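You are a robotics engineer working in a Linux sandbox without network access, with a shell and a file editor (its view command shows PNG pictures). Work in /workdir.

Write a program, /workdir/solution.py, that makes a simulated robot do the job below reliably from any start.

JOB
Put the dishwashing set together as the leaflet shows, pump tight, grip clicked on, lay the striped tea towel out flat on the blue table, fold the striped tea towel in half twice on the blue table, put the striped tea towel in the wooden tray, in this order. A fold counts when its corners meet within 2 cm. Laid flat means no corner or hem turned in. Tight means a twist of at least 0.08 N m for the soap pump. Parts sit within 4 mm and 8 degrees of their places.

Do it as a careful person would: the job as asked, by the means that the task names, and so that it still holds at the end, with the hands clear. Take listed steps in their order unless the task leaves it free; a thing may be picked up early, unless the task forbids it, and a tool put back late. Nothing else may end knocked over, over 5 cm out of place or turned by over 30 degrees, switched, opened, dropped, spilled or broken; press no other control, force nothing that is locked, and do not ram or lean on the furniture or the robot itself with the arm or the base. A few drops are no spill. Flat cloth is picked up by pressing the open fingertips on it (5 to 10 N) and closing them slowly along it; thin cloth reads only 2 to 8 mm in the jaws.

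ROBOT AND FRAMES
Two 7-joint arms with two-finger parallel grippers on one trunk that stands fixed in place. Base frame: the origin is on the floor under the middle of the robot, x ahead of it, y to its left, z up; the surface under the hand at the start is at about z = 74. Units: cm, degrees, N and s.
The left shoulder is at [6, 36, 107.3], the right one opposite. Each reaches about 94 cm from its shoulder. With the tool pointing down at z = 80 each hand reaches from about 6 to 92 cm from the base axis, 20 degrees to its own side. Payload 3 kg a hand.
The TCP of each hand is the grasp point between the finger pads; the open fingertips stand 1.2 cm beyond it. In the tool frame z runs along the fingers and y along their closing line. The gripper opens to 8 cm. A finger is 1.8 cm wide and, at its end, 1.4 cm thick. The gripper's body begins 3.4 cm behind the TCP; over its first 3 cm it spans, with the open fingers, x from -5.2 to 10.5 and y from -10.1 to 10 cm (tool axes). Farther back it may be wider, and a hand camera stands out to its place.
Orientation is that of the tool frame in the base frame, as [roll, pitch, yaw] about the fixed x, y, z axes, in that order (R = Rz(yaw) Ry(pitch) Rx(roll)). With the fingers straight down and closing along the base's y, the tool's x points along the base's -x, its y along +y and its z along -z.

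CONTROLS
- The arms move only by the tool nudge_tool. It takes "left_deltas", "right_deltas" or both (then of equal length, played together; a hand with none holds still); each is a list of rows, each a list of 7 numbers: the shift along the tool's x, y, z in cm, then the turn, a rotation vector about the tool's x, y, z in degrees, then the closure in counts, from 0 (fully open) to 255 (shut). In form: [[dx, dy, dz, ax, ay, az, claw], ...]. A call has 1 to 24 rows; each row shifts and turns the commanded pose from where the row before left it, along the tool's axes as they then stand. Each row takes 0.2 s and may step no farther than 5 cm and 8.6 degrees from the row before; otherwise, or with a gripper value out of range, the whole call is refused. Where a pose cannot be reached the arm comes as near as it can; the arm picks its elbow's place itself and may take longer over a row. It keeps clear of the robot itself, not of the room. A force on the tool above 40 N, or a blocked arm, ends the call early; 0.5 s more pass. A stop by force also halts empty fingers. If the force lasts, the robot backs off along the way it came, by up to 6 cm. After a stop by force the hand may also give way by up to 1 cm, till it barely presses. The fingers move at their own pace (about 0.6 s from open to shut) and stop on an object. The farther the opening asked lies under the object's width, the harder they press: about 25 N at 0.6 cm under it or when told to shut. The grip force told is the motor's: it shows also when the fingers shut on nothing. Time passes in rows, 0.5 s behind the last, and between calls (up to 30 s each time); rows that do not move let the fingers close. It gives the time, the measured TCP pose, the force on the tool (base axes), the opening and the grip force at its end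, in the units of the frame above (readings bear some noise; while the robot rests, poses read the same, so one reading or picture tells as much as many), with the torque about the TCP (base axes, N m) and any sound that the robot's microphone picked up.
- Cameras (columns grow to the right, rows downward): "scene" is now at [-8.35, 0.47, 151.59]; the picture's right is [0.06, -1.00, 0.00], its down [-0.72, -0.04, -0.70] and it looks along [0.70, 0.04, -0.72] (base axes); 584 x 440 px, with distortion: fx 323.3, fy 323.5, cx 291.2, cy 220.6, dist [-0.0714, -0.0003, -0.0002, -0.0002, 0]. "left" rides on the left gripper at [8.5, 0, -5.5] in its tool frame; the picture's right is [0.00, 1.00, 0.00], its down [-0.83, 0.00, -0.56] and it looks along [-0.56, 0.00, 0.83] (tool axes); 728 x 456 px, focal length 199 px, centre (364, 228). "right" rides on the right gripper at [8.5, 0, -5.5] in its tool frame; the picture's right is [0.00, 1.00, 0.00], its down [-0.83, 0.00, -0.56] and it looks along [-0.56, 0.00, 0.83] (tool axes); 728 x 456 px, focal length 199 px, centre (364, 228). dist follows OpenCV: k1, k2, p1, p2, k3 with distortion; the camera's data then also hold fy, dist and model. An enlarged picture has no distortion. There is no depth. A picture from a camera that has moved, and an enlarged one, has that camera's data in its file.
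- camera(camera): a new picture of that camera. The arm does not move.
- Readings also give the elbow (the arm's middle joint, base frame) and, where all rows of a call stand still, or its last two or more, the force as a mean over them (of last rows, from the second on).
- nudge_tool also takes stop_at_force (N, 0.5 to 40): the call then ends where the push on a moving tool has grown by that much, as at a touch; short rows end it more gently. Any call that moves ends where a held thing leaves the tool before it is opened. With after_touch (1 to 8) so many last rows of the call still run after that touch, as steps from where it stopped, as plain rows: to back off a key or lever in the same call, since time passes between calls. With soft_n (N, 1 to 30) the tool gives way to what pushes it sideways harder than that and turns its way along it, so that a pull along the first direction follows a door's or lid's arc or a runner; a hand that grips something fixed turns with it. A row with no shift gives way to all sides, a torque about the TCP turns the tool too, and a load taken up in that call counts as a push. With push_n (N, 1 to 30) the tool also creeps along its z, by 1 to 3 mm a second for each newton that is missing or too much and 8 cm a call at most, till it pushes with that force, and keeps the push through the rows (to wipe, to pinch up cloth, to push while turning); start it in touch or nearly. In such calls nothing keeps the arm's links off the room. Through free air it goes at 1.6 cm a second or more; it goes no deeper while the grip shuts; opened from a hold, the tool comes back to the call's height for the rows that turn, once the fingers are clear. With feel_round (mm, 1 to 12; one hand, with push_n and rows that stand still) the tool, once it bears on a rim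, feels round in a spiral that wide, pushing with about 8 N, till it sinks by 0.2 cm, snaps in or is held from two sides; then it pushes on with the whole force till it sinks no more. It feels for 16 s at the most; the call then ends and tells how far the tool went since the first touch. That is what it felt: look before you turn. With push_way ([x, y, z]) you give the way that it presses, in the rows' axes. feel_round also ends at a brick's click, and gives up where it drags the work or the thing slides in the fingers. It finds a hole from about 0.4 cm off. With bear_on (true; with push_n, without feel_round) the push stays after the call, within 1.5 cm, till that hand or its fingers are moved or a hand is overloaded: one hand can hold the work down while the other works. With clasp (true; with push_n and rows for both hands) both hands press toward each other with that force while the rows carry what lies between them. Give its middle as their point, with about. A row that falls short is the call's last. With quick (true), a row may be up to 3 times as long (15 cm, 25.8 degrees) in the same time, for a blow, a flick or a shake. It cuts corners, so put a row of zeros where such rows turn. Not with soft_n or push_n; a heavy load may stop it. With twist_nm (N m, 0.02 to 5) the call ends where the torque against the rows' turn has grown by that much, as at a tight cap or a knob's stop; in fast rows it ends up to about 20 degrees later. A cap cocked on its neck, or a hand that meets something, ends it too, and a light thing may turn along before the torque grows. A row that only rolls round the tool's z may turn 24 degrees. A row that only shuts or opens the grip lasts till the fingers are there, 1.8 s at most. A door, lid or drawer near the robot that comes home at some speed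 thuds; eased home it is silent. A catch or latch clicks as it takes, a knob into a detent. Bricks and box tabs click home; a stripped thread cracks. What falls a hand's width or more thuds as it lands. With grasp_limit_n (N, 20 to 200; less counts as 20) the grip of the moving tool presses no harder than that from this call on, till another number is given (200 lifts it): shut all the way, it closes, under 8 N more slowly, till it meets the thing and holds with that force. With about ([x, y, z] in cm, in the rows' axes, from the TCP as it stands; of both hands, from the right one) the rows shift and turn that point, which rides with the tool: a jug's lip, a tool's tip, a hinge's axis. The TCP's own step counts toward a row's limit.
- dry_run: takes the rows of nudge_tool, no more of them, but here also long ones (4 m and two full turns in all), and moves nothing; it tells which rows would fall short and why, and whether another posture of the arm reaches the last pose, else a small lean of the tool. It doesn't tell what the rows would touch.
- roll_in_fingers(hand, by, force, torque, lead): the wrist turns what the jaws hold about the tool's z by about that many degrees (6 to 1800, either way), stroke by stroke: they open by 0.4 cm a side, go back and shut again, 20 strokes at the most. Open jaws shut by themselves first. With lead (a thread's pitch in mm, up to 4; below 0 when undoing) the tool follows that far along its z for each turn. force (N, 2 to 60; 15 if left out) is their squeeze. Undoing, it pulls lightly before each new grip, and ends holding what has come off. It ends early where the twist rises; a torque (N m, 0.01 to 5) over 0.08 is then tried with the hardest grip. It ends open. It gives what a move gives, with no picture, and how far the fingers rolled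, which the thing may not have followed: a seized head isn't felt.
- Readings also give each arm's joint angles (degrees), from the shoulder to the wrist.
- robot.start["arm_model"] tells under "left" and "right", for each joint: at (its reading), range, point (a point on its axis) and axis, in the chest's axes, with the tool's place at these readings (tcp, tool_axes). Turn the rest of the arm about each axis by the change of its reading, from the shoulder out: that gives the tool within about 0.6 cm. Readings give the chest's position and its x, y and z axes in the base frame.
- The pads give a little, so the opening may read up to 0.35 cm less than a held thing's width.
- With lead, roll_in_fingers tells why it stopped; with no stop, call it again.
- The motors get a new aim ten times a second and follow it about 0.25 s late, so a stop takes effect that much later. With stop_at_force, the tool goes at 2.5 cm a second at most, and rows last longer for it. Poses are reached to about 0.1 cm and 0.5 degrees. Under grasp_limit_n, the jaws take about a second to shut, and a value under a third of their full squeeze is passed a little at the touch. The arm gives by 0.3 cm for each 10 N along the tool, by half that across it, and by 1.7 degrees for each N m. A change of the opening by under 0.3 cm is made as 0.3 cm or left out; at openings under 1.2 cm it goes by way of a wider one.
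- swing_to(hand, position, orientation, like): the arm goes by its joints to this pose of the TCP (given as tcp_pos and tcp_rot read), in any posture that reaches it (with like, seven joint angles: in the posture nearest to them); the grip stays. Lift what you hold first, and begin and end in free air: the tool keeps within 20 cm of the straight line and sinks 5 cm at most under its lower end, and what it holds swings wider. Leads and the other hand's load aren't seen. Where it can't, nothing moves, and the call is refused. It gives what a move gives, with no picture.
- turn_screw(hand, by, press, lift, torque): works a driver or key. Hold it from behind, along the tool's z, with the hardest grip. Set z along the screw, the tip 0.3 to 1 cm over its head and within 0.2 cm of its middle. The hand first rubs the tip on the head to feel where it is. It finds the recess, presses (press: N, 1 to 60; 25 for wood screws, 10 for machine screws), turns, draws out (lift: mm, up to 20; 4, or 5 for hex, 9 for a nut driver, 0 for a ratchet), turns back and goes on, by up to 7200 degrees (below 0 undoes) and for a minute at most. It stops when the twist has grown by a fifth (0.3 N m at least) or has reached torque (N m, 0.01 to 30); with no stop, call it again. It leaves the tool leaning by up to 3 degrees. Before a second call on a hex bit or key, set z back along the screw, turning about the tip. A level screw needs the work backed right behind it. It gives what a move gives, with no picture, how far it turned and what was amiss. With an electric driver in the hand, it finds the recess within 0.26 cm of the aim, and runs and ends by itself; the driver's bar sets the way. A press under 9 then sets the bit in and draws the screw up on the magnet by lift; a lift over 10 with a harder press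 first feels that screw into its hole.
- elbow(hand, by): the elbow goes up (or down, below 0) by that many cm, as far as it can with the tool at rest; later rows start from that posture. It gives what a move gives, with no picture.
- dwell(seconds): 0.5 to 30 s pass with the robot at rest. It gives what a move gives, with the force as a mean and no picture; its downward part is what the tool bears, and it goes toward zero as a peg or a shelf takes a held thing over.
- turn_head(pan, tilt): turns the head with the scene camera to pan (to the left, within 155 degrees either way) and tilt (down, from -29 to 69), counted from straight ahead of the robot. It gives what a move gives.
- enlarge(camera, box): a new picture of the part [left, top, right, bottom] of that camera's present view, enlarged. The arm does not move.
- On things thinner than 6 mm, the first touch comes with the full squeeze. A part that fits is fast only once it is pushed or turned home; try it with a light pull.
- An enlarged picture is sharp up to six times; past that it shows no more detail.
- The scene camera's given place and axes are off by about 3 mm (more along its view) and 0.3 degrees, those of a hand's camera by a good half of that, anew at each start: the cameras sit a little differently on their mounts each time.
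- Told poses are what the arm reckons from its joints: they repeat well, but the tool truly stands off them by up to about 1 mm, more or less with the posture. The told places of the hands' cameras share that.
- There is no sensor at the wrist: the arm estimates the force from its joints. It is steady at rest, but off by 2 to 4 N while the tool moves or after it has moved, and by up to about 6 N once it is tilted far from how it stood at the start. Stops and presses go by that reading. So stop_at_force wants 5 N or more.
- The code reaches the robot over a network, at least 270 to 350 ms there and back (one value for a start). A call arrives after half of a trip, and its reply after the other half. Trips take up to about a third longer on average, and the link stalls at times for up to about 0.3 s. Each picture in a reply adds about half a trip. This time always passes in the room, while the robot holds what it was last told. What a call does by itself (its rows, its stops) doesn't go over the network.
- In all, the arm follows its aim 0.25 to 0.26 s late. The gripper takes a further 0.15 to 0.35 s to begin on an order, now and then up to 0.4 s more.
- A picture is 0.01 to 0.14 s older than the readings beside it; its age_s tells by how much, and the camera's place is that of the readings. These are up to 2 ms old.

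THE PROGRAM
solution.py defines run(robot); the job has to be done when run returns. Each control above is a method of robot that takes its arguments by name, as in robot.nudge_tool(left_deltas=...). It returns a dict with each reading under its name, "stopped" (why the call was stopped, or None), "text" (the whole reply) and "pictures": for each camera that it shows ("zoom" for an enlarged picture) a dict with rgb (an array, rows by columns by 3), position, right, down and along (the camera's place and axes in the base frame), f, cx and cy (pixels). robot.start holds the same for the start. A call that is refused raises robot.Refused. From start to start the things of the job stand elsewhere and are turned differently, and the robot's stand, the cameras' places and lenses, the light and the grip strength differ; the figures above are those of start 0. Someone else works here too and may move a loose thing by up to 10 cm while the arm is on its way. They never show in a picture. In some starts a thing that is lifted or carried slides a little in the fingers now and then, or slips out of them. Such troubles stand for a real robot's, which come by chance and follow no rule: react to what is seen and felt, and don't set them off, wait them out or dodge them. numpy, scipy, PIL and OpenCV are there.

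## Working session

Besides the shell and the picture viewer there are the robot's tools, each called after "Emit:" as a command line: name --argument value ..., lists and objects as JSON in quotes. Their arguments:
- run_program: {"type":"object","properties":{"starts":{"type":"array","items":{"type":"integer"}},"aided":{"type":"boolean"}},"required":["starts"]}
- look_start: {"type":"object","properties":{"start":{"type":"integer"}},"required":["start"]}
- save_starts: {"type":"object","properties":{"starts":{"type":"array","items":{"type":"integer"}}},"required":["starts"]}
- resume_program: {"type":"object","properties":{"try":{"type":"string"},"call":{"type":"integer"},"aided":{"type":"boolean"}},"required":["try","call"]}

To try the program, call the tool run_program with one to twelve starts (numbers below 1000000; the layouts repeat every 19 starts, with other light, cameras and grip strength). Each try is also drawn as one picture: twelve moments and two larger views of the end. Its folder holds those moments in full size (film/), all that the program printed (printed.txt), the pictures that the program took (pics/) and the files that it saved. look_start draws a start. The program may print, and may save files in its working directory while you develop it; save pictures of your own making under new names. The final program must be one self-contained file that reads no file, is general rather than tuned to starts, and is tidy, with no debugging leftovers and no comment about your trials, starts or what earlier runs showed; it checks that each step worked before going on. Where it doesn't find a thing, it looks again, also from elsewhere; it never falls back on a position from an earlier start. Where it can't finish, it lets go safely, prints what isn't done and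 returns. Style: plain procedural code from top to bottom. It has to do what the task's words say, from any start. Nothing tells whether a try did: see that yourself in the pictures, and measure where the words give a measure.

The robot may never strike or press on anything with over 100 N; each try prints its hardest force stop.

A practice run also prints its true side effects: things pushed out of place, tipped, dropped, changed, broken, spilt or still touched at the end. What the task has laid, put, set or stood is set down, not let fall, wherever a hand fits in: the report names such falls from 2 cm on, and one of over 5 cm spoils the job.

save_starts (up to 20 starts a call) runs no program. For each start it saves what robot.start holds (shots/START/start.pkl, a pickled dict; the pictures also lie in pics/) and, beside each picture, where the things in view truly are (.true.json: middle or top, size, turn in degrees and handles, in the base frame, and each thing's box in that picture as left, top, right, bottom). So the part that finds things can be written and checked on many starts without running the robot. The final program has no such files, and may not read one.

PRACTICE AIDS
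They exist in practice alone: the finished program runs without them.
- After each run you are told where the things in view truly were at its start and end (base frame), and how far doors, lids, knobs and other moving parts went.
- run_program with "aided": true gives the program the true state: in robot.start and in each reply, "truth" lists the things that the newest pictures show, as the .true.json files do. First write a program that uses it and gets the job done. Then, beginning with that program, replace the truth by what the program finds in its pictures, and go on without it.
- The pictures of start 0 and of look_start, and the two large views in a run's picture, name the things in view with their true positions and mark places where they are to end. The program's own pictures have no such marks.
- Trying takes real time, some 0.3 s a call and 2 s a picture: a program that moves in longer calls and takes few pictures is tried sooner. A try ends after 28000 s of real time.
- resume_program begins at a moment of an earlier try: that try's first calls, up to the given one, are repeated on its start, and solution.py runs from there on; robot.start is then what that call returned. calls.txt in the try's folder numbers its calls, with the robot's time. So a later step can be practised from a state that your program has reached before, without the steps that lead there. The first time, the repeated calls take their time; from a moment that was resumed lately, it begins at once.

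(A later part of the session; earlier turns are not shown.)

```bash
cd /workdir && wc -l src/*.py dev/*.py && cat mk.sh
```

```text
   129 src/a_geom.py
    74 src/b_models.py
   112 src/c_fit.py
   178 src/c_gfind.py
   103 src/d_motion.py
    72 src/e_plan.py
    10 src/f_atowel.py
   163 src/f_look.py
   241 src/g_take.py
   224 src/h_set.py
   115 src/i_cloth.py
   263 src/j_spread.py
    82 src/k_fold.py
    76 dev/aid.py
    21 dev/e1.py
     6 dev/e10.py
    10 dev/e11.py
    20 dev/e2.py
    50 dev/e3.py
    18 dev/e4.py
    23 dev/e5.py
     7 dev/e6.py
    17 dev/e7.py
    20 dev/e8.py
    21 dev/e9.py
    67 dev/lib0.py
    35 dev/mock.py
    50 dev/towel.py
  2207 total
#!/bin/bash
# usage: ./mk.sh abcde [extra files]
cd /workdir; p=$1; shift
cat $(ls src/[$p]_*.py) "$@" > solution.py && python -m py_compile solution.py && wc -l solution.py
```

```bash
cd /workdir && cat src/a_geom.py src/d_motion.py
```

```text
from collections import namedtuple

import cv2
import numpy as np
from scipy import ndimage
from scipy.spatial import cKDTree
from scipy.spatial.transform import Rotation

TABLE = 74.0
RANDOM = np.random.default_rng(0)


# ---------------------------------------------------------------- frames (4 x 4, cm and degrees)

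def shift(x=0.0, y=0.0, z=0.0):
    frame = np.eye(4)
    frame[:3, 3] = x, y, z
    return frame


def turn(x=0.0, y=0.0, z=0.0):
    """The frame turned by a rotation vector."""
    frame = np.eye(4)
    frame[:3, :3] = Rotation.from_rotvec([x, y, z], degrees=True).as_matrix()
    return frame


def inverse(frame):
    return np.linalg.inv(frame)


def apply(frame, points):
    return np.asarray(points, float) @ frame[:3, :3].T + frame[:3, 3]


def unit(vectors):
    return vectors / (np.linalg.norm(vectors, axis=-1, keepdims=True) + 1e-9)


def wrap(angle, period=360.0):
    return (angle + period / 2) % period - period / 2


def heading(vector):
    return np.degrees(np.arctan2(vector[1], vector[0]))


def rotation_vector(frame):
    return Rotation.from_matrix(frame[:3, :3]).as_rotvec(degrees=True)


def pointing_down(position, yaw=0.0, tilt=0.0, side=0.0):
    """A tool pose. At yaw 0 the camera is on the robot's side; a tilt above 0 raises the camera."""
    return shift(*position) @ turn(z=yaw) @ turn(y=180) @ turn(y=tilt) @ turn(x=side)


# ---------------------------------------------------------------- shapes

RING_ANGLES = np.radians(np.concatenate([90 * k + np.linspace(0, 90, 9) for k in range(4)]))
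RING_CORNERS = np.repeat([[1, 1], [-1, 1], [-1, -1], [1, -1]], 9, axis=0)


def ring(z, half_x, half_y, radius):
    """The points round a level rectangle with rounded corners."""
    flat = RING_CORNERS * [half_x - radius, half_y - radius] + radius * np.c_[np.cos(RING_ANGLES), np.sin(RING_ANGLES)]
    return np.c_[flat, np.full(len(flat), z)]


def solid(sections, place=np.eye(4)):
    """A body through cross-sections of rising z, each (z, radius) or (z, half x, half y, corner radius)."""
    sections = np.array([(z, *size) if len(size) == 3 else (z, *size * 3) for z, *size in sections], float)
    capped = [(sections[0, 0], 0, 0, 0), *sections, (sections[-1, 0], 0, 0, 0)]
    rings = np.array([ring(*section) for section in capped])
    angles = RING_ANGLES + wrap(np.roll(RING_ANGLES, -1) - RING_ANGLES, 2 * np.pi) / 2
    outward = np.c_[np.cos(angles), np.sin(angles), 0 * angles]
    middles = (rings + np.roll(rings, -1, 1)) / 2
    rise = np.diff(middles, axis=0)
    normals = unit(outward * rise[..., 2:] - [0, 0, 1] * (rise * outward).sum(-1, keepdims=True))
    return dict(sections=sections, inward=inverse(place), rings=apply(place, rings),
                normals=normals @ place[:3, :3].T, middles=apply(place, (middles[1:] + middles[:-1]) / 2))


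def box(x, y, z, radius=0.02):
    half = (x[1] - x[0]) / 2, (y[1] - y[0]) / 2, radius
    return solid([(z[0], *half), (z[1], *half)], shift(np.mean(x), np.mean(y)))


def distance(solids, points):
    """About how far the points lie outside the solids (below 0: inside)."""
    nearest = np.full(points.shape[:-1], np.inf)
    for body in solids:
        x, y, z = np.moveaxis(apply(body["inward"], points), -1, 0)
        heights = body["sections"][:, 0]
        half_x, half_y, radius = (np.interp(z, heights, body["sections"][:, k]) for k in (1, 2, 3))
        dx, dy = np.abs(x) - half_x + radius, np.abs(y) - half_y + radius
        flat = np.hypot(np.maximum(dx, 0), np.maximum(dy, 0)) + np.minimum(np.maximum(dx, dy), 0) - radius
        dz = np.maximum(heights[0] - z, z - heights[-1])
        outside = np.hypot(np.maximum(flat, 0), np.maximum(dz, 0))
        nearest = np.minimum(nearest, outside + np.minimum(np.maximum(flat, dz), 0))
    return nearest


def along_segments(starts, ends, spacing):
    """Evenly spaced points on line segments, and the segments' directions there."""
    lengths = np.linalg.norm(ends - starts, axis=1)
    total = np.cumsum(lengths)
    marks = np.arange(spacing / 2, total[-1], spacing)
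    index = np.searchsorted(total, marks)
    ways = unit(ends - starts)[index]
    return ends[index] - ways * (total[index] - marks)[:, None], ways


def surface(solids, spacing):
    """Points all over the solids."""
    points = []
    for body in solids:
        for lower, upper in zip(body["rings"], body["rings"][1:]):
            for share in np.linspace(0, 1, int(np.linalg.norm(upper - lower, axis=1).max() / spacing) + 2):
                loop = lower + share * (upper - lower)
                points += [loop[::9], along_segments(loop, np.roll(loop, -1, 0), spacing)[0]]
    points = np.concatenate(points)
    return points[np.unique(np.round(points / spacing * 1.5), axis=0, return_index=True)[1]]


def model(solids, lines=(), spacing=0.5):
    """A thing's shape, from its foot up. Lines are rims that show on its faces."""
    return dict(solids=solids, lines=list(lines), points=surface(solids, spacing))


# ---------------------------------------------------------------- moving the arms

SHOULDERS = {"left": np.array([6.0, 36.0]), "right": np.array([6.0, -36.0])}
SHOULDER_HEIGHT = 107.3
EASY_YAW = {"left": -45.0, "right": 45.0}
state = {"robot": None, "reading": None, "claw": {"left": 0, "right": 0}, "heard": "", "hold": None}


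class Setback(Exception):
    """A step did not work as it should."""


def command(name, **arguments):
    reply = getattr(state["robot"], name)(**arguments)
    if "left_tcp_pos" in reply:
        state["reading"] = reply
        state["heard"] += "".join(line for line in reply["text"].splitlines() if line.startswith("heard"))
    return reply


def tool(hand):
    frame = shift(*state["reading"][hand + "_tcp_pos"])
    frame[:3, :3] = Rotation.from_euler("xyz", state["reading"][hand + "_tcp_rot"], degrees=True).as_matrix()
    return frame


def opening(hand):
    return state["reading"][hand + "_grip_width"]


def raised(frame, height):
    return shift(z=height) @ frame


def wrist_turn(hand, frame):
    """How far the pose's yaw lies from the middle of the wrist's range."""
    return wrap(heading(frame[:3, 1]) - 90 - heading(frame[:2, 3] - SHOULDERS[hand]) - EASY_YAW[hand])


def arm_stretch(hand, frame):
    """How far the wrist is from the shoulder at this pose. The arm manages about 21 to 71 cm."""
    x, y, z = apply(inverse(frame), [*SHOULDERS[hand], SHOULDER_HEIGHT])
    return np.hypot(np.hypot(x, y) - 8.8, z + 20.7)


def pose_numbers(hand, frame):
    """The position, yaw, tilt and side tilt of a pose, with the yaw counted within the wrist's range."""
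    yaw, tilt, side = Rotation.from_matrix((frame @ turn(y=180))[:3, :3]).as_euler("ZYX", degrees=True)
    middle = heading(frame[:2, 3] - SHOULDERS[hand]) + EASY_YAW[hand]
    return np.r_[frame[:3, 3], middle + wrap(yaw - middle), tilt, -side]


def between(hand, start, goal, step=4.5, count=None):
    """Evenly spaced poses after start, up to goal."""
    first, last = pose_numbers(hand, start), pose_numbers(hand, goal)
    change = last - first
    count = count or int(max(np.linalg.norm(change[:3]) / step, np.abs(change[3:]).sum() / 8)) + 1
    return [pointing_down(numbers[:3], *numbers[3:]) for numbers in np.linspace(first, last, count + 1)[1:]]


def through(hand, goals, step=4.5):
    """Poses from the present one through all the goals."""
    stops = [tool(hand), *goals]
    return [pose for start, goal in zip(stops, stops[1:]) for pose in between(hand, start, goal, step)]


def rows_for(hand, poses):
    steps = [inverse(start) @ goal for start, goal in zip([tool(hand), *poses], poses)]
    return [[*map(float, step[:3, 3]), *map(float, rotation_vector(step)), state["claw"][hand]] for step in steps]


def play(paths, **options):
    """Sends each hand along its poses. Gives why it stopped early, or None."""
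    for first in range(0, len(next(iter(paths.values()))), 24):
        rows = {hand + "_deltas": rows_for(hand, poses[first:first + 24]) for hand, poses in paths.items()}
        stopped = command("nudge_tool", **rows, **options)["stopped"]
        if stopped:
            return stopped
    return None


def move(hand, *goals, step=4.5, **options):
    return play({hand: through(hand, goals, step)}, **options)


def claw_for(width):
    return int(round(np.clip(255 * (1 - width / 8), 0, 255)))


def set_fingers(hand, width, **options):
    state["claw"][hand] = claw_for(width)
    command("nudge_tool", **{hand + "_deltas": [[0, 0, 0, 0, 0, 0, state["claw"][hand]]]}, **options)
    return opening(hand)


def within_reach(hand, goals):
    """Whether the arm can follow the way through the goals."""
    poses = through(hand, goals)
    poses = poses[::-(len(poses) // 24 + 1)][::-1]
    reply = state["robot"].dry_run(**{hand + "_deltas": rows_for(hand, poses)})
    return hand + " hand would fall short" not in reply
```

```bash
cd /workdir && cat src/i_cloth.py
```

```text
# ---------------------------------------------------------------- seeing the towel

LENGTH, WIDTH = 45.0, 30.0
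STRIPE_PERIOD, YELLOW_WIDTH = 3.75, 1.5
CELL = 0.2
CORNER_LIKE = 0.5

# The table from above, in cells from an origin: where the towel lies, and where it is yellow.
Chart = namedtuple("Chart", "origin cloth yellow")

# A tip of the towel's outline: how much it looks like a corner lying flat (0 to 1), the ways of its long and short
# edge, and whether its outermost stripe is yellow.
Tip = namedtuple("Tip", "place score long short yellow")


def chart_of(view, height=0.2):
    (front, back), (right, left) = world["table"]
    grid = floor_grid((front, back), (right, left), CELL) + [0, 0, height]
    pixels = project(view, grid)
    light, red, blue = np.moveaxis(sample(view["shades"], pixels), -1, 0)
    hidden, tray = (sample(silhouette(view, things).astype(np.float32), pixels) > 0.5
                    for things in (bodies("tray") + view["blockers"], [(MODELS["tray"], world["things"]["tray"])]))
    cloth = (red - blue > 0.19) & (np.abs(red - 0.12 + 0.2 * blue) < 0.1) & inside(view, pixels) & ~hidden
    yellow = ndimage.binary_opening(cloth & (blue < -0.72))
    cloth &= (ndimage.distance_transform_edt(~yellow) < 4.5 / CELL) & (~tray | (light > -0.4) | (blue < -0.6))
    labels, count = ndimage.label(ndimage.binary_opening(ndimage.binary_closing(cloth, iterations=2), iterations=2))
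    largest = labels == 1 + np.bincount(labels[yellow], minlength=count + 2)[1:].argmax()
    cloth = ndimage.binary_fill_holes(ndimage.binary_closing(cloth) & ndimage.binary_dilation(largest, iterations=4))
    return Chart(np.array([front, right]), cloth, yellow & cloth)


def read(chart, layer, points):
    cells = np.rint((points - chart.origin) / CELL).astype(int)
    return layer[np.clip(cells[..., 0], 0, layer.shape[0] - 1), np.clip(cells[..., 1], 0, layer.shape[1] - 1)]


def cloth_points(chart):
    return chart.origin + CELL * np.argwhere(chart.cloth)


def rim_points(chart):
    contours = cv2.findContours(chart.cloth.astype(np.uint8), cv2.RETR_EXTERNAL, cv2.CHAIN_APPROX_NONE)[0]
    return chart.origin + CELL * max(contours, key=cv2.contourArea)[:, 0, ::-1]


def patch(firsts, seconds):
    return np.stack(np.meshgrid(firsts, seconds), -1).reshape(-1, 2)


def as_corner(chart, place):
    """The corner that best matches the chart about this place."""
    places = place + patch(*[np.arange(-0.8, 0.9, 0.2)] * 2)
    axes = np.array([turn(z=angle)[:2, :2].T * [[1], [side]] for angle in range(0, 360, 5) for side in (1, -1)])
    along, off = np.arange(0.4, 4.2, 0.6), [-0.45, -1.0]
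    inner = patch(along[::2], np.arange(0.35, 5.3, 0.45))

    def shown(layer, points):
        return read(chart, layer, places[:, None, None] + points @ axes)

    shape = (shown(chart.cloth, np.r_[patch(along, [0.35]), patch([0.35], along)]).mean(-1)
             * (1 - shown(chart.cloth, patch(along, off)).mean(-1)) * (1 - shown(chart.cloth, patch(off, along)).mean(-1)))
    yellow = shown(chart.yellow, inner)
    patterns = [(inner[:, 1] + lead) % STRIPE_PERIOD < YELLOW_WIDTH for lead in (YELLOW_WIDTH, 0)]
    scores = np.array([shape * (yellow[..., pattern].mean(-1) - yellow[..., ~pattern].mean(-1)) for pattern in patterns])
    colour, where, which = np.unravel_index(scores.argmax(), scores.shape)
    return Tip(places[where], scores.max(), *axes[which], bool(colour))


def tips_of(chart):
    """The pointed places of the towel's outline, the best corners first."""
    rim = rim_points(chart)
    share = read(chart, ndimage.gaussian_filter(chart.cloth.astype(float), 1.5 / CELL), rim)
    pointed = (share == ndimage.minimum_filter1d(share, int(4 / CELL), mode="wrap")) & (share < 0.42)
    return sorted((as_corner(chart, place) for place in rim[pointed]), key=lambda tip: -tip.score)


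def edge_run(chart, tip):
    """How far from the corner its long edge lies on top: so far its outermost stripe goes on unbroken."""
    steps = np.arange(1.5, LENGTH, 0.5)
    slope, bend = patch(np.arange(-0.25, 0.26, 0.02), np.arange(-0.012, 0.0121, 0.001)).T[..., None]
    points = tip.place + steps[:, None] * tip.long + (0.9 + slope * steps + bend * steps ** 2)[..., None] * tip.short
    same = read(chart, chart.yellow if tip.yellow else chart.cloth & ~chart.yellow, points)
    return 1.5 + 0.5 * np.cumprod(same[:, 1:] | same[:, :-1], axis=1).sum(1).max()


def leads_to(chart, tip, place):
    """Whether the tip is a corner whose long edge lies on top and runs to the place."""
    offset = place - tip.place
    return (tip.score > CORNER_LIKE and LENGTH - 11 < np.linalg.norm(offset) < LENGTH + 2 and unit(offset) @ tip.long > 0.85
            and edge_run(chart, tip) > LENGTH / 2)


def oblong(chart):
    """The corners of the smallest rectangle round the towel, in turn, the first two on a side along the stripes."""
    corners = cv2.boxPoints(cv2.minAreaRect(rim_points(chart).astype(np.float32))).astype(float)
    points = cloth_points(chart)
    changes = [(read(chart, chart.yellow, points) != read(chart, chart.yellow, points + unit(corners[k + 1] - corners[k]))).mean()
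               for k in (0, 1)]
    return np.roll(corners, -np.argmin(changes), axis=0)


def sides_of(corners):
    """The rectangle's size along and across the stripes."""
    return np.linalg.norm(np.diff(corners[:3], axis=0), axis=1)


def flat_corners(chart, tips):
    """The towel's own corners, in the order of oblong, if it lies flat with no corner or hem turned in; else None."""
    clear = [tip for tip in tips if tip.score > 0.8]
    if len(clear) < 4:
        return None
    corners = np.array([min(clear, key=lambda tip: np.linalg.norm(tip.place - corner)).place for corner in oblong(chart)])
    lacking = np.tile([LENGTH, WIDTH], 2) - np.linalg.norm(corners - np.roll(corners, -1, 0), axis=1)
    note("flat", fmt(lacking, 1))
    return corners if np.abs(lacking).max() < 1.6 and chart.cloth.sum() * CELL ** 2 > 0.95 * LENGTH * WIDTH else None
```

```bash
cd /workdir && cat src/j_spread.py src/k_fold.py
```

```text
# ---------------------------------------------------------------- handling cloth

PINCH = 4.0
INSET = 1.2
HEM = INSET + 0.7 + PINCH
TOUCHING = TABLE + 1.3
OTHER = {"left": "right", "right": "left"}
INWARD = {"left": -90.0, "right": 90.0}

# A pinch: the tool's pose as the fingertips touch, and how far the hand slides along its y while they close.
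# At an edge it slides so that the inner finger stands still and the outer one draws the hem in.
Pinch = namedtuple("Pinch", "pose slide camera_out")
holding = {}


def spot(depth, width, height=0.0):
    """The place so far behind the table's front edge, to the left of the tray's rim, and over the fingertips' touch."""
    return np.array([world["table"][0][0] + depth, world["things"]["tray"][1, 3] + 11 + width, TOUCHING + height])


def in_range(hand, pose):
    return 23 < arm_stretch(hand, pose) < 68


def reaching(hand, position, yaw):
    """The pose with the fingers down, or leaning from or to the shoulder as little as the arm needs to get there."""
    upright = pointing_down(position, yaw)
    twist = wrist_turn(hand, upright)
    rotation = pointing_down([0, 0, 0], yaw + np.clip(twist, -135, 135) - twist)
    axis = np.cross([*unit(position[:2] - SHOULDERS[hand]), 0], [0, 0, 1])
    poses = [shift(*position) @ turn(*lean * axis) @ rotation for lean in sorted(range(-30, 72, 2), key=abs)]
    return next((pose for pose in poses if in_range(hand, pose)), poses[-1])


def hand_points(pose):
    shares = np.indices((5, 9, 4)).reshape(3, -1).T / [4, 8, 3]
    return apply(pose, np.concatenate([low + shares * np.subtract(high, low) for low, high in HAND_BOXES]))


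def plan_pinch(hand, centre, closing, camera_side, slide=0.0, other=None):
    """A pinch about the centre with the fingers closing, and the hand sliding, that way; or None.

    The camera goes to its side if the wrist allows. The hand tilts as far as it has to for reach and for room.
    """
    points = obstacles() if other is None else np.r_[obstacles(), hand_points(other)]
    sides = sorted((1, -1), key=lambda side: side * (closing[1] * camera_side[0] - closing[0] * camera_side[1]))
    for side in sides:
        for tilt in sorted(range(-18, 40, 3), key=abs):
            pose = pointing_down([*centre, TOUCHING], heading(side * closing) - 90, tilt)
            pose[:2, 3] -= 1.2 * pose[:2, 2]
            stops = pose, raised(pose, 5), pose @ shift(y=side * slide)
            if (abs(wrist_turn(hand, pose)) < 142 and all(in_range(hand, stop) for stop in stops)
                    and min(clearance(stop, HAND_BOXES, points) for stop in stops) > 1
                    and clearance(pose, finger_boxes(0, PINCH), points) > 0.2):
                return Pinch(pose, side * slide, side == sides[0])
    return None


def pinch_at_tip(hand, chart, tip, other=None):
    """The pinch that takes the towel by this tip, with both fingertips on cloth; or None."""
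    if tip.score > CORNER_LIKE:
        outer, inward, away = tip.place + INSET * (tip.long + tip.short), tip.short, -tip.long
    else:
        deep = chart.origin + CELL * np.argwhere(ndimage.binary_erosion(chart.cloth, iterations=int(1.8 / CELL)))
        distances = np.linalg.norm(deep - tip.place, axis=1)
        outer = deep[distances.argmin()]
        inward, away = unit(deep[distances < distances.min() + 7].mean(0) - outer), SHOULDERS[hand] - outer
    return plan_pinch(hand, outer + (PINCH / 2 + 0.7) * inward, inward, away, PINCH / 2, other)


def move_both(goals, step=4.0, **options):
    """Moves the hands together, each to its goal. Gives why they stopped early, or None."""
    count = max(len(between(hand, tool(hand), goal, step)) for hand, goal in goals.items())
    return play({hand: between(hand, tool(hand), goal, count=count) for hand, goal in goals.items()}, **options)


def work_fingers(slides, widths, force):
    """Presses on the cloth while the fingers go through the widths and each hand slides along its y."""
    rows = {}
    for hand, slide in slides.items():
        rows[hand + "_deltas"] = ([[0, 0, 0, 0, 0, 0, state["claw"][hand]]] * 3
                                  + [[0, slide / len(widths), 0, 0, 0, 0, claw_for(width)] for width in widths])
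        state["claw"][hand] = claw_for(widths[-1])
    command("nudge_tool", **rows, push_n=force, grasp_limit_n=200)


def take_hold(pinches):
    """Presses the open fingertips on the cloth and closes them along it."""
    for hand, pinch in pinches.items():
        state["claw"][hand] = claw_for(PINCH)
        note("take", hand, fmt(pose_numbers(hand, pinch.pose), 1), pinch.slide)
    for hand, pinch in pinches.items():
        travel(hand, raised(pinch.pose, 8))
    move_both({hand: raised(pinch.pose, 2) for hand, pinch in pinches.items()}, step=2.0)
    move_both({hand: raised(pinch.pose, 0.3) for hand, pinch in pinches.items()}, step=0.5, stop_at_force=6)
    work_fingers({hand: pinch.slide for hand, pinch in pinches.items()}, np.linspace(PINCH, 0, 8)[1:], 7)
    holding.update(pinches)
    note("pinch", *[opening(hand) for hand in pinches])
    carry_cloth({hand: raised(tool(hand), 3) for hand in pinches}, step=1.5)


def carry_cloth(goals, step=4.0, **options):
    stopped = move_both(goals, step, **options)
    if any(opening(hand) < 0.1 for hand in goals) or (stopped and not options):
        raise Setback(f"the towel slipped or was held fast: {stopped}")


def yaw_of(hand):
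    return pose_numbers(hand, tool(hand))[3]


def lifted(hand, height):
    return reaching(hand, tool(hand)[:3, 3] + [0, 0, height], yaw_of(hand))


def release(*hands, smooth=False):
    """Opens the fingers, if asked while pressing so that the hem is drawn flat again, and lifts the hands."""
    slides = {hand: -holding.pop(hand).slide for hand in hands}
    if smooth:
        work_fingers(slides, np.linspace(0, PINCH, 8)[1:], 5)
    else:
        state["claw"].update({hand: claw_for(PINCH + 1) for hand in hands})
        play({hand: [tool(hand)] * 3 for hand in hands})
    move_both({hand: raised(tool(hand), 4) for hand in hands}, step=2.0)
    move_both({hand: lifted(hand, 10) for hand in hands})


def stand_back(hand):
    x, y, _ = spot(8, 70 if hand == "left" else -18)
    move(hand, lifted(hand, max(100 - tool(hand)[2, 3], 0)), reaching(hand, np.array([x, y, 108]), 0))


def see_towel(hand="left", centre=None, height=0.2):
    """Looks down on the towel's part of the table."""
    if OTHER[hand] not in holding:
        stand_back(OTHER[hand])
    x, y, _ = spot(NEAR + WIDTH / 2, LEFT - LENGTH / 2) if centre is None else centre
    travel(hand, overhead(hand, x, y, 34))
    view = look(hand, [x, y, TABLE], 25)
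    view["blockers"] += [(dict(solids=[box(*zip(*corners)) for corners in HAND_BOXES + finger_boxes(0, 1)]), tool(OTHER[hand]))]
    chart = chart_of(view, height)
    if chart.cloth.sum() * CELL ** 2 < 40:
        raise Setback("the towel was not seen")
    tips = tips_of(chart)
    note("chart", view, chart, tips)
    return chart, tips


# ---------------------------------------------------------------- laying the towel out

# The flat towel's near edge and its left edge, as depth and width.
NEAR, LEFT = 2.0, LENGTH + 2.5
ROUNDS = 5


def string_out():
    """Lets the towel hang from the right hand, then draws it along the table, so that its lowest corner trails."""
    carry_cloth({"right": lifted("right", 28)})
    for width, height in ((38, 54), (38, 50), (16, 30), (-12, 8)):
        carry_cloth({"right": reaching("right", spot(16, width, height), 60)}, step=3.0)


def side_by_side(depth, height, span):
    """The poses in which the hands hold the towel up along the table, the left one over its left edge."""
    poses = {}
    for hand, width in (("left", LEFT - INSET), ("right", LEFT - INSET - span)):
        yaw = INWARD[hand] if holding[hand].camera_out else -INWARD[hand]
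        poses[hand] = reaching(hand, spot(depth, width, max(height, 3) if width < 2 else height), yaw)
    return poses


def stretch():
    """Lifts the towel by both pinches and draws it taut. Gives the span between the hands."""
    span = max(np.linalg.norm(tool("left")[:2, 3] - tool("right")[:2, 3]) - 3, 24)
    carry_cloth({hand: lifted(hand, 8) for hand in holding})
    carry_cloth(side_by_side(16, 38, span))
    carry_cloth(side_by_side(16, 38, np.hypot(LENGTH, WIDTH)), stop_at_force=6)
    span = np.linalg.norm(tool("left")[:3, 3] - tool("right")[:3, 3]) - 0.5
    note("span", span)
    return span


def lay_down(span, way):
    """Lays the hanging towel down by drawing it toward the robot (way -1) or away from it (way 1)."""
    hanging = WIDTH - HEM
    end = NEAR + WIDTH / 2 + way * (WIDTH / 2 - HEM)
    carry_cloth(side_by_side(16, 38, span))
    carry_cloth(side_by_side(end - way * (hanging + 4), hanging + 3, span))
    carry_cloth(side_by_side(end - way * 3, 3, span), step=2.5)
    carry_cloth(side_by_side(end, 0.5, span), step=1.5)


def laying_way(tip, hand):
    """The way to lay the towel down in so that this corner comes to lie as it lay."""
    return np.sign(np.linalg.det([tip.long, tip.short]) * INWARD[hand])


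def take_first(hand, chart, tips):
    """Pinches the first of the tips that the hand can get at. Gives that tip."""
    other = tool(OTHER[hand]) if OTHER[hand] in holding else None
    for tip in tips:
        pinch = pinch_at_tip(hand, chart, tip, other)
        if pinch:
            note("tip", fmt(tip.place, 1), "%.2f" % tip.score)
            if other is None:
                stand_back(OTHER[hand])
            take_hold({hand: pinch})
            return tip
    raise Setback(f"the {hand} hand cannot get at the towel")


def lay_by_edge(chart, tips, way):
    """If a long edge lies open from corner to corner, lays the towel anew by it, if possible that way. Gives the way taken."""
    edges = [(left, right) for left in tips for right in tips if left.place[1] > right.place[1] + 20 and left.yellow == right.yellow
             and leads_to(chart, left, right.place) and leads_to(chart, right, left.place)]
    for left, right in sorted(edges, key=lambda edge: -edge[0].score - edge[1].score - 0.5 * way * laying_way(edge[0], "left")):
        pinches = {"right": pinch_at_tip("right", chart, right), "left": pinch_at_tip("left", chart, left)}
        if all(pinches.values()):
            take_hold(dict(reversed(pinches.items())))
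            lay_down(stretch(), laying_way(left, "left"))
            release("left", "right", smooth=True)
            return laying_way(left, "left")
    return 0


def open_out(chart, tips):
    """Takes a corner, finds the other end of its long edge, and lays the towel down by both. Gives the way of that."""
    first = take_first("right", chart, sorted(tips, key=lambda tip: -tip.score - 0.004 * tip.place[1]))
    single = first.score > 0.7 and opening("right") < 0.36
    string_out()
    way = laying_way(first, "right")
    for attempt in range(3 if single else 0):
        chart, tips = see_towel("left", spot(17, 33))
        held = tool("right")[:2, 3]
        ends = sorted((tip for tip in tips if np.linalg.norm(tip.place - held) > 24),
                      key=lambda tip: -np.linalg.norm(tip.place - held) - 8 * tip.score - 50 * leads_to(chart, tip, held))
        take_first("left", chart, ends)
        span = stretch()
        if span < LENGTH:
            lay_down(span, way)
            release("left", "right", smooth=span > LENGTH - 4)
            return way
        lay_down(span, -way * (-1) ** attempt)
        release("left")
    release("right")
    return 0


def lay_flat():
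    """Works on the towel till it is seen to lie flat. Gives its corners."""
    way = 0
    for _ in range(ROUNDS):
        try:
            chart, tips = see_towel()
            corners = flat_corners(chart, tips)
            if corners is not None:
                return corners
            way = lay_by_edge(chart, tips, -way) or open_out(chart, tips)
        except Setback as setback:
            note("SETBACK", setback)
            if holding:
                release(*holding)
    raise Setback("the towel could not be laid flat")
# ---------------------------------------------------------------- folding the towel and putting it away

def crease_pinches(ends, closing):
    """The two hands' pinches at the ends of a fold line, cameras outward, given to the hands so that they tilt least."""
    options = []
    for left, right in (ends, ends[::-1]):
        pinches = {"left": plan_pinch("left", left, closing, left - right)}
        pinches["right"] = pinches["left"] and plan_pinch("right", right, closing, right - left, other=pinches["left"].pose)
        if all(pinches.values()):
            options.append((sum(arm_stretch(hand, pinch.pose) ** 2 for hand, pinch in pinches.items()), pinches))
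    if not options:
        raise Setback("the hands cannot get at the towel's middle")
    return min(options, key=lambda option: option[0])[1]


def fold(corners, insets, middle, way):
    """Folds the towel in half across the side between the first two corners.

    It is lifted by both ends of the fold line, so that its halves hang back to back, and laid down by drawing it
    along the way, to lie about the middle.
    """
    half = np.linalg.norm(corners[1] - corners[0]) / 2 - PINCH / 2
    ends = np.array([corners[0] + corners[1], corners[2] + corners[3]]) / 2
    ends += np.outer([insets[0], -insets[1]], unit(ends[1] - ends[0]))
    pinches = crease_pinches(ends, unit(corners[1] - corners[0] + corners[2] - corners[3]))
    take_hold(pinches)
    skew = wrap(heading(way) - heading(ends[1] - ends[0]) - 90, 180)
    offsets = {hand: turn(z=skew) @ shift(*-ends.mean(0)) @ pinch.pose for hand, pinch in pinches.items()}

    def both(place, height):
        poses = {hand: shift(*place, height) @ offset for hand, offset in offsets.items()}
        return {hand: pose if in_range(hand, pose) else reaching(hand, pose[:3, 3], heading(pose[:2, 1]) - 90) for hand, pose in poses.items()}

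    end = middle + way * (half - PINCH / 2) / 2
    carry_cloth(both(ends.mean(0), half + 3), step=2.5)
    carry_cloth(both(end - way * (half + 6), half + 2), step=2.5)
    carry_cloth(both(end - way * 4, 2.5), step=2.0)
    carry_cloth(both(end, 0.8), step=1.5)
    release("left", "right")


def folded_to(length, width, hand="left", centre=None, height=0.5):
    """The corners of the towel, if it lies folded to this size with its layers even."""
    chart, _ = see_towel(hand, centre, height)
    corners = oblong(chart)
    excess = sides_of(corners) - [length, width]
    fill = chart.cloth.sum() * CELL ** 2 / sides_of(corners).prod()
    note("folded", fmt(excess, 1), "%.2f" % fill)
    if np.abs(excess).max() > 2.5 or fill < 0.85:
        raise Setback("the towel's corners do not meet")
    return corners


def fold_twice(corners):
    """Folds the flat towel across its length, then across its width. Gives its corners then."""
    middle = spot(NEAR + WIDTH / 2, 0)[:2]
    middle[1] = np.clip(0, middle[1] + 22, middle[1] + 28)
    fold(corners, (INSET, INSET), middle, np.array([0, -1]))
    corners = folded_to(LENGTH / 2, WIDTH)
    fold(np.roll(corners, 1, 0), (2.0, 2.0), middle - [3, 0], np.array([-1, 0]))
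    return folded_to(LENGTH / 2, WIDTH / 2, height=1.0)


def put_in_tray(corners):
    """Takes the folded towel by its closed end, which is the right one, and draws it down into the tray."""
    end, other = sorted([(corners[1] + corners[2]) / 2, (corners[3] + corners[0]) / 2], key=lambda point: point[1])
    inward = unit(other - end)
    pinch = plan_pinch("right", end + (HEM + 0.5 - PINCH / 2) * inward, inward, np.array([-1, 0]), PINCH / 2)
    if pinch is None:
        raise Setback("the right hand cannot get at the folded towel")
    stand_back("left")
    take_hold({"right": pinch})
    hanging = LENGTH / 2 - HEM - 0.5
    tray = world["things"]["tray"]
    way = np.sign(pinch.slide * tray[0, 0]) * tray[:3, 0]
    yaw = heading(-np.sign(pinch.slide) * way) - 90
    end = tray[:3, 3] + way * (LENGTH / 4 - HEM - 0.5) + [0, 0, TOUCHING - TABLE + 0.5]
    carry_cloth({"right": lifted("right", hanging + 3)}, step=2.0)
    for back, height, step in ((hanging + 2, hanging + 6, 2.5), (hanging + 2, hanging + 2, 2.0), (2.5, 2.5, 2.0), (0, 0.8, 1.5)):
        carry_cloth({"right": reaching("right", end - back * way + [0, 0, height], yaw)}, step=step)
    release("right", smooth=True)
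    return folded_to(LENGTH / 2, WIDTH / 2, "right", tray[:3, 3], 1.5)
```

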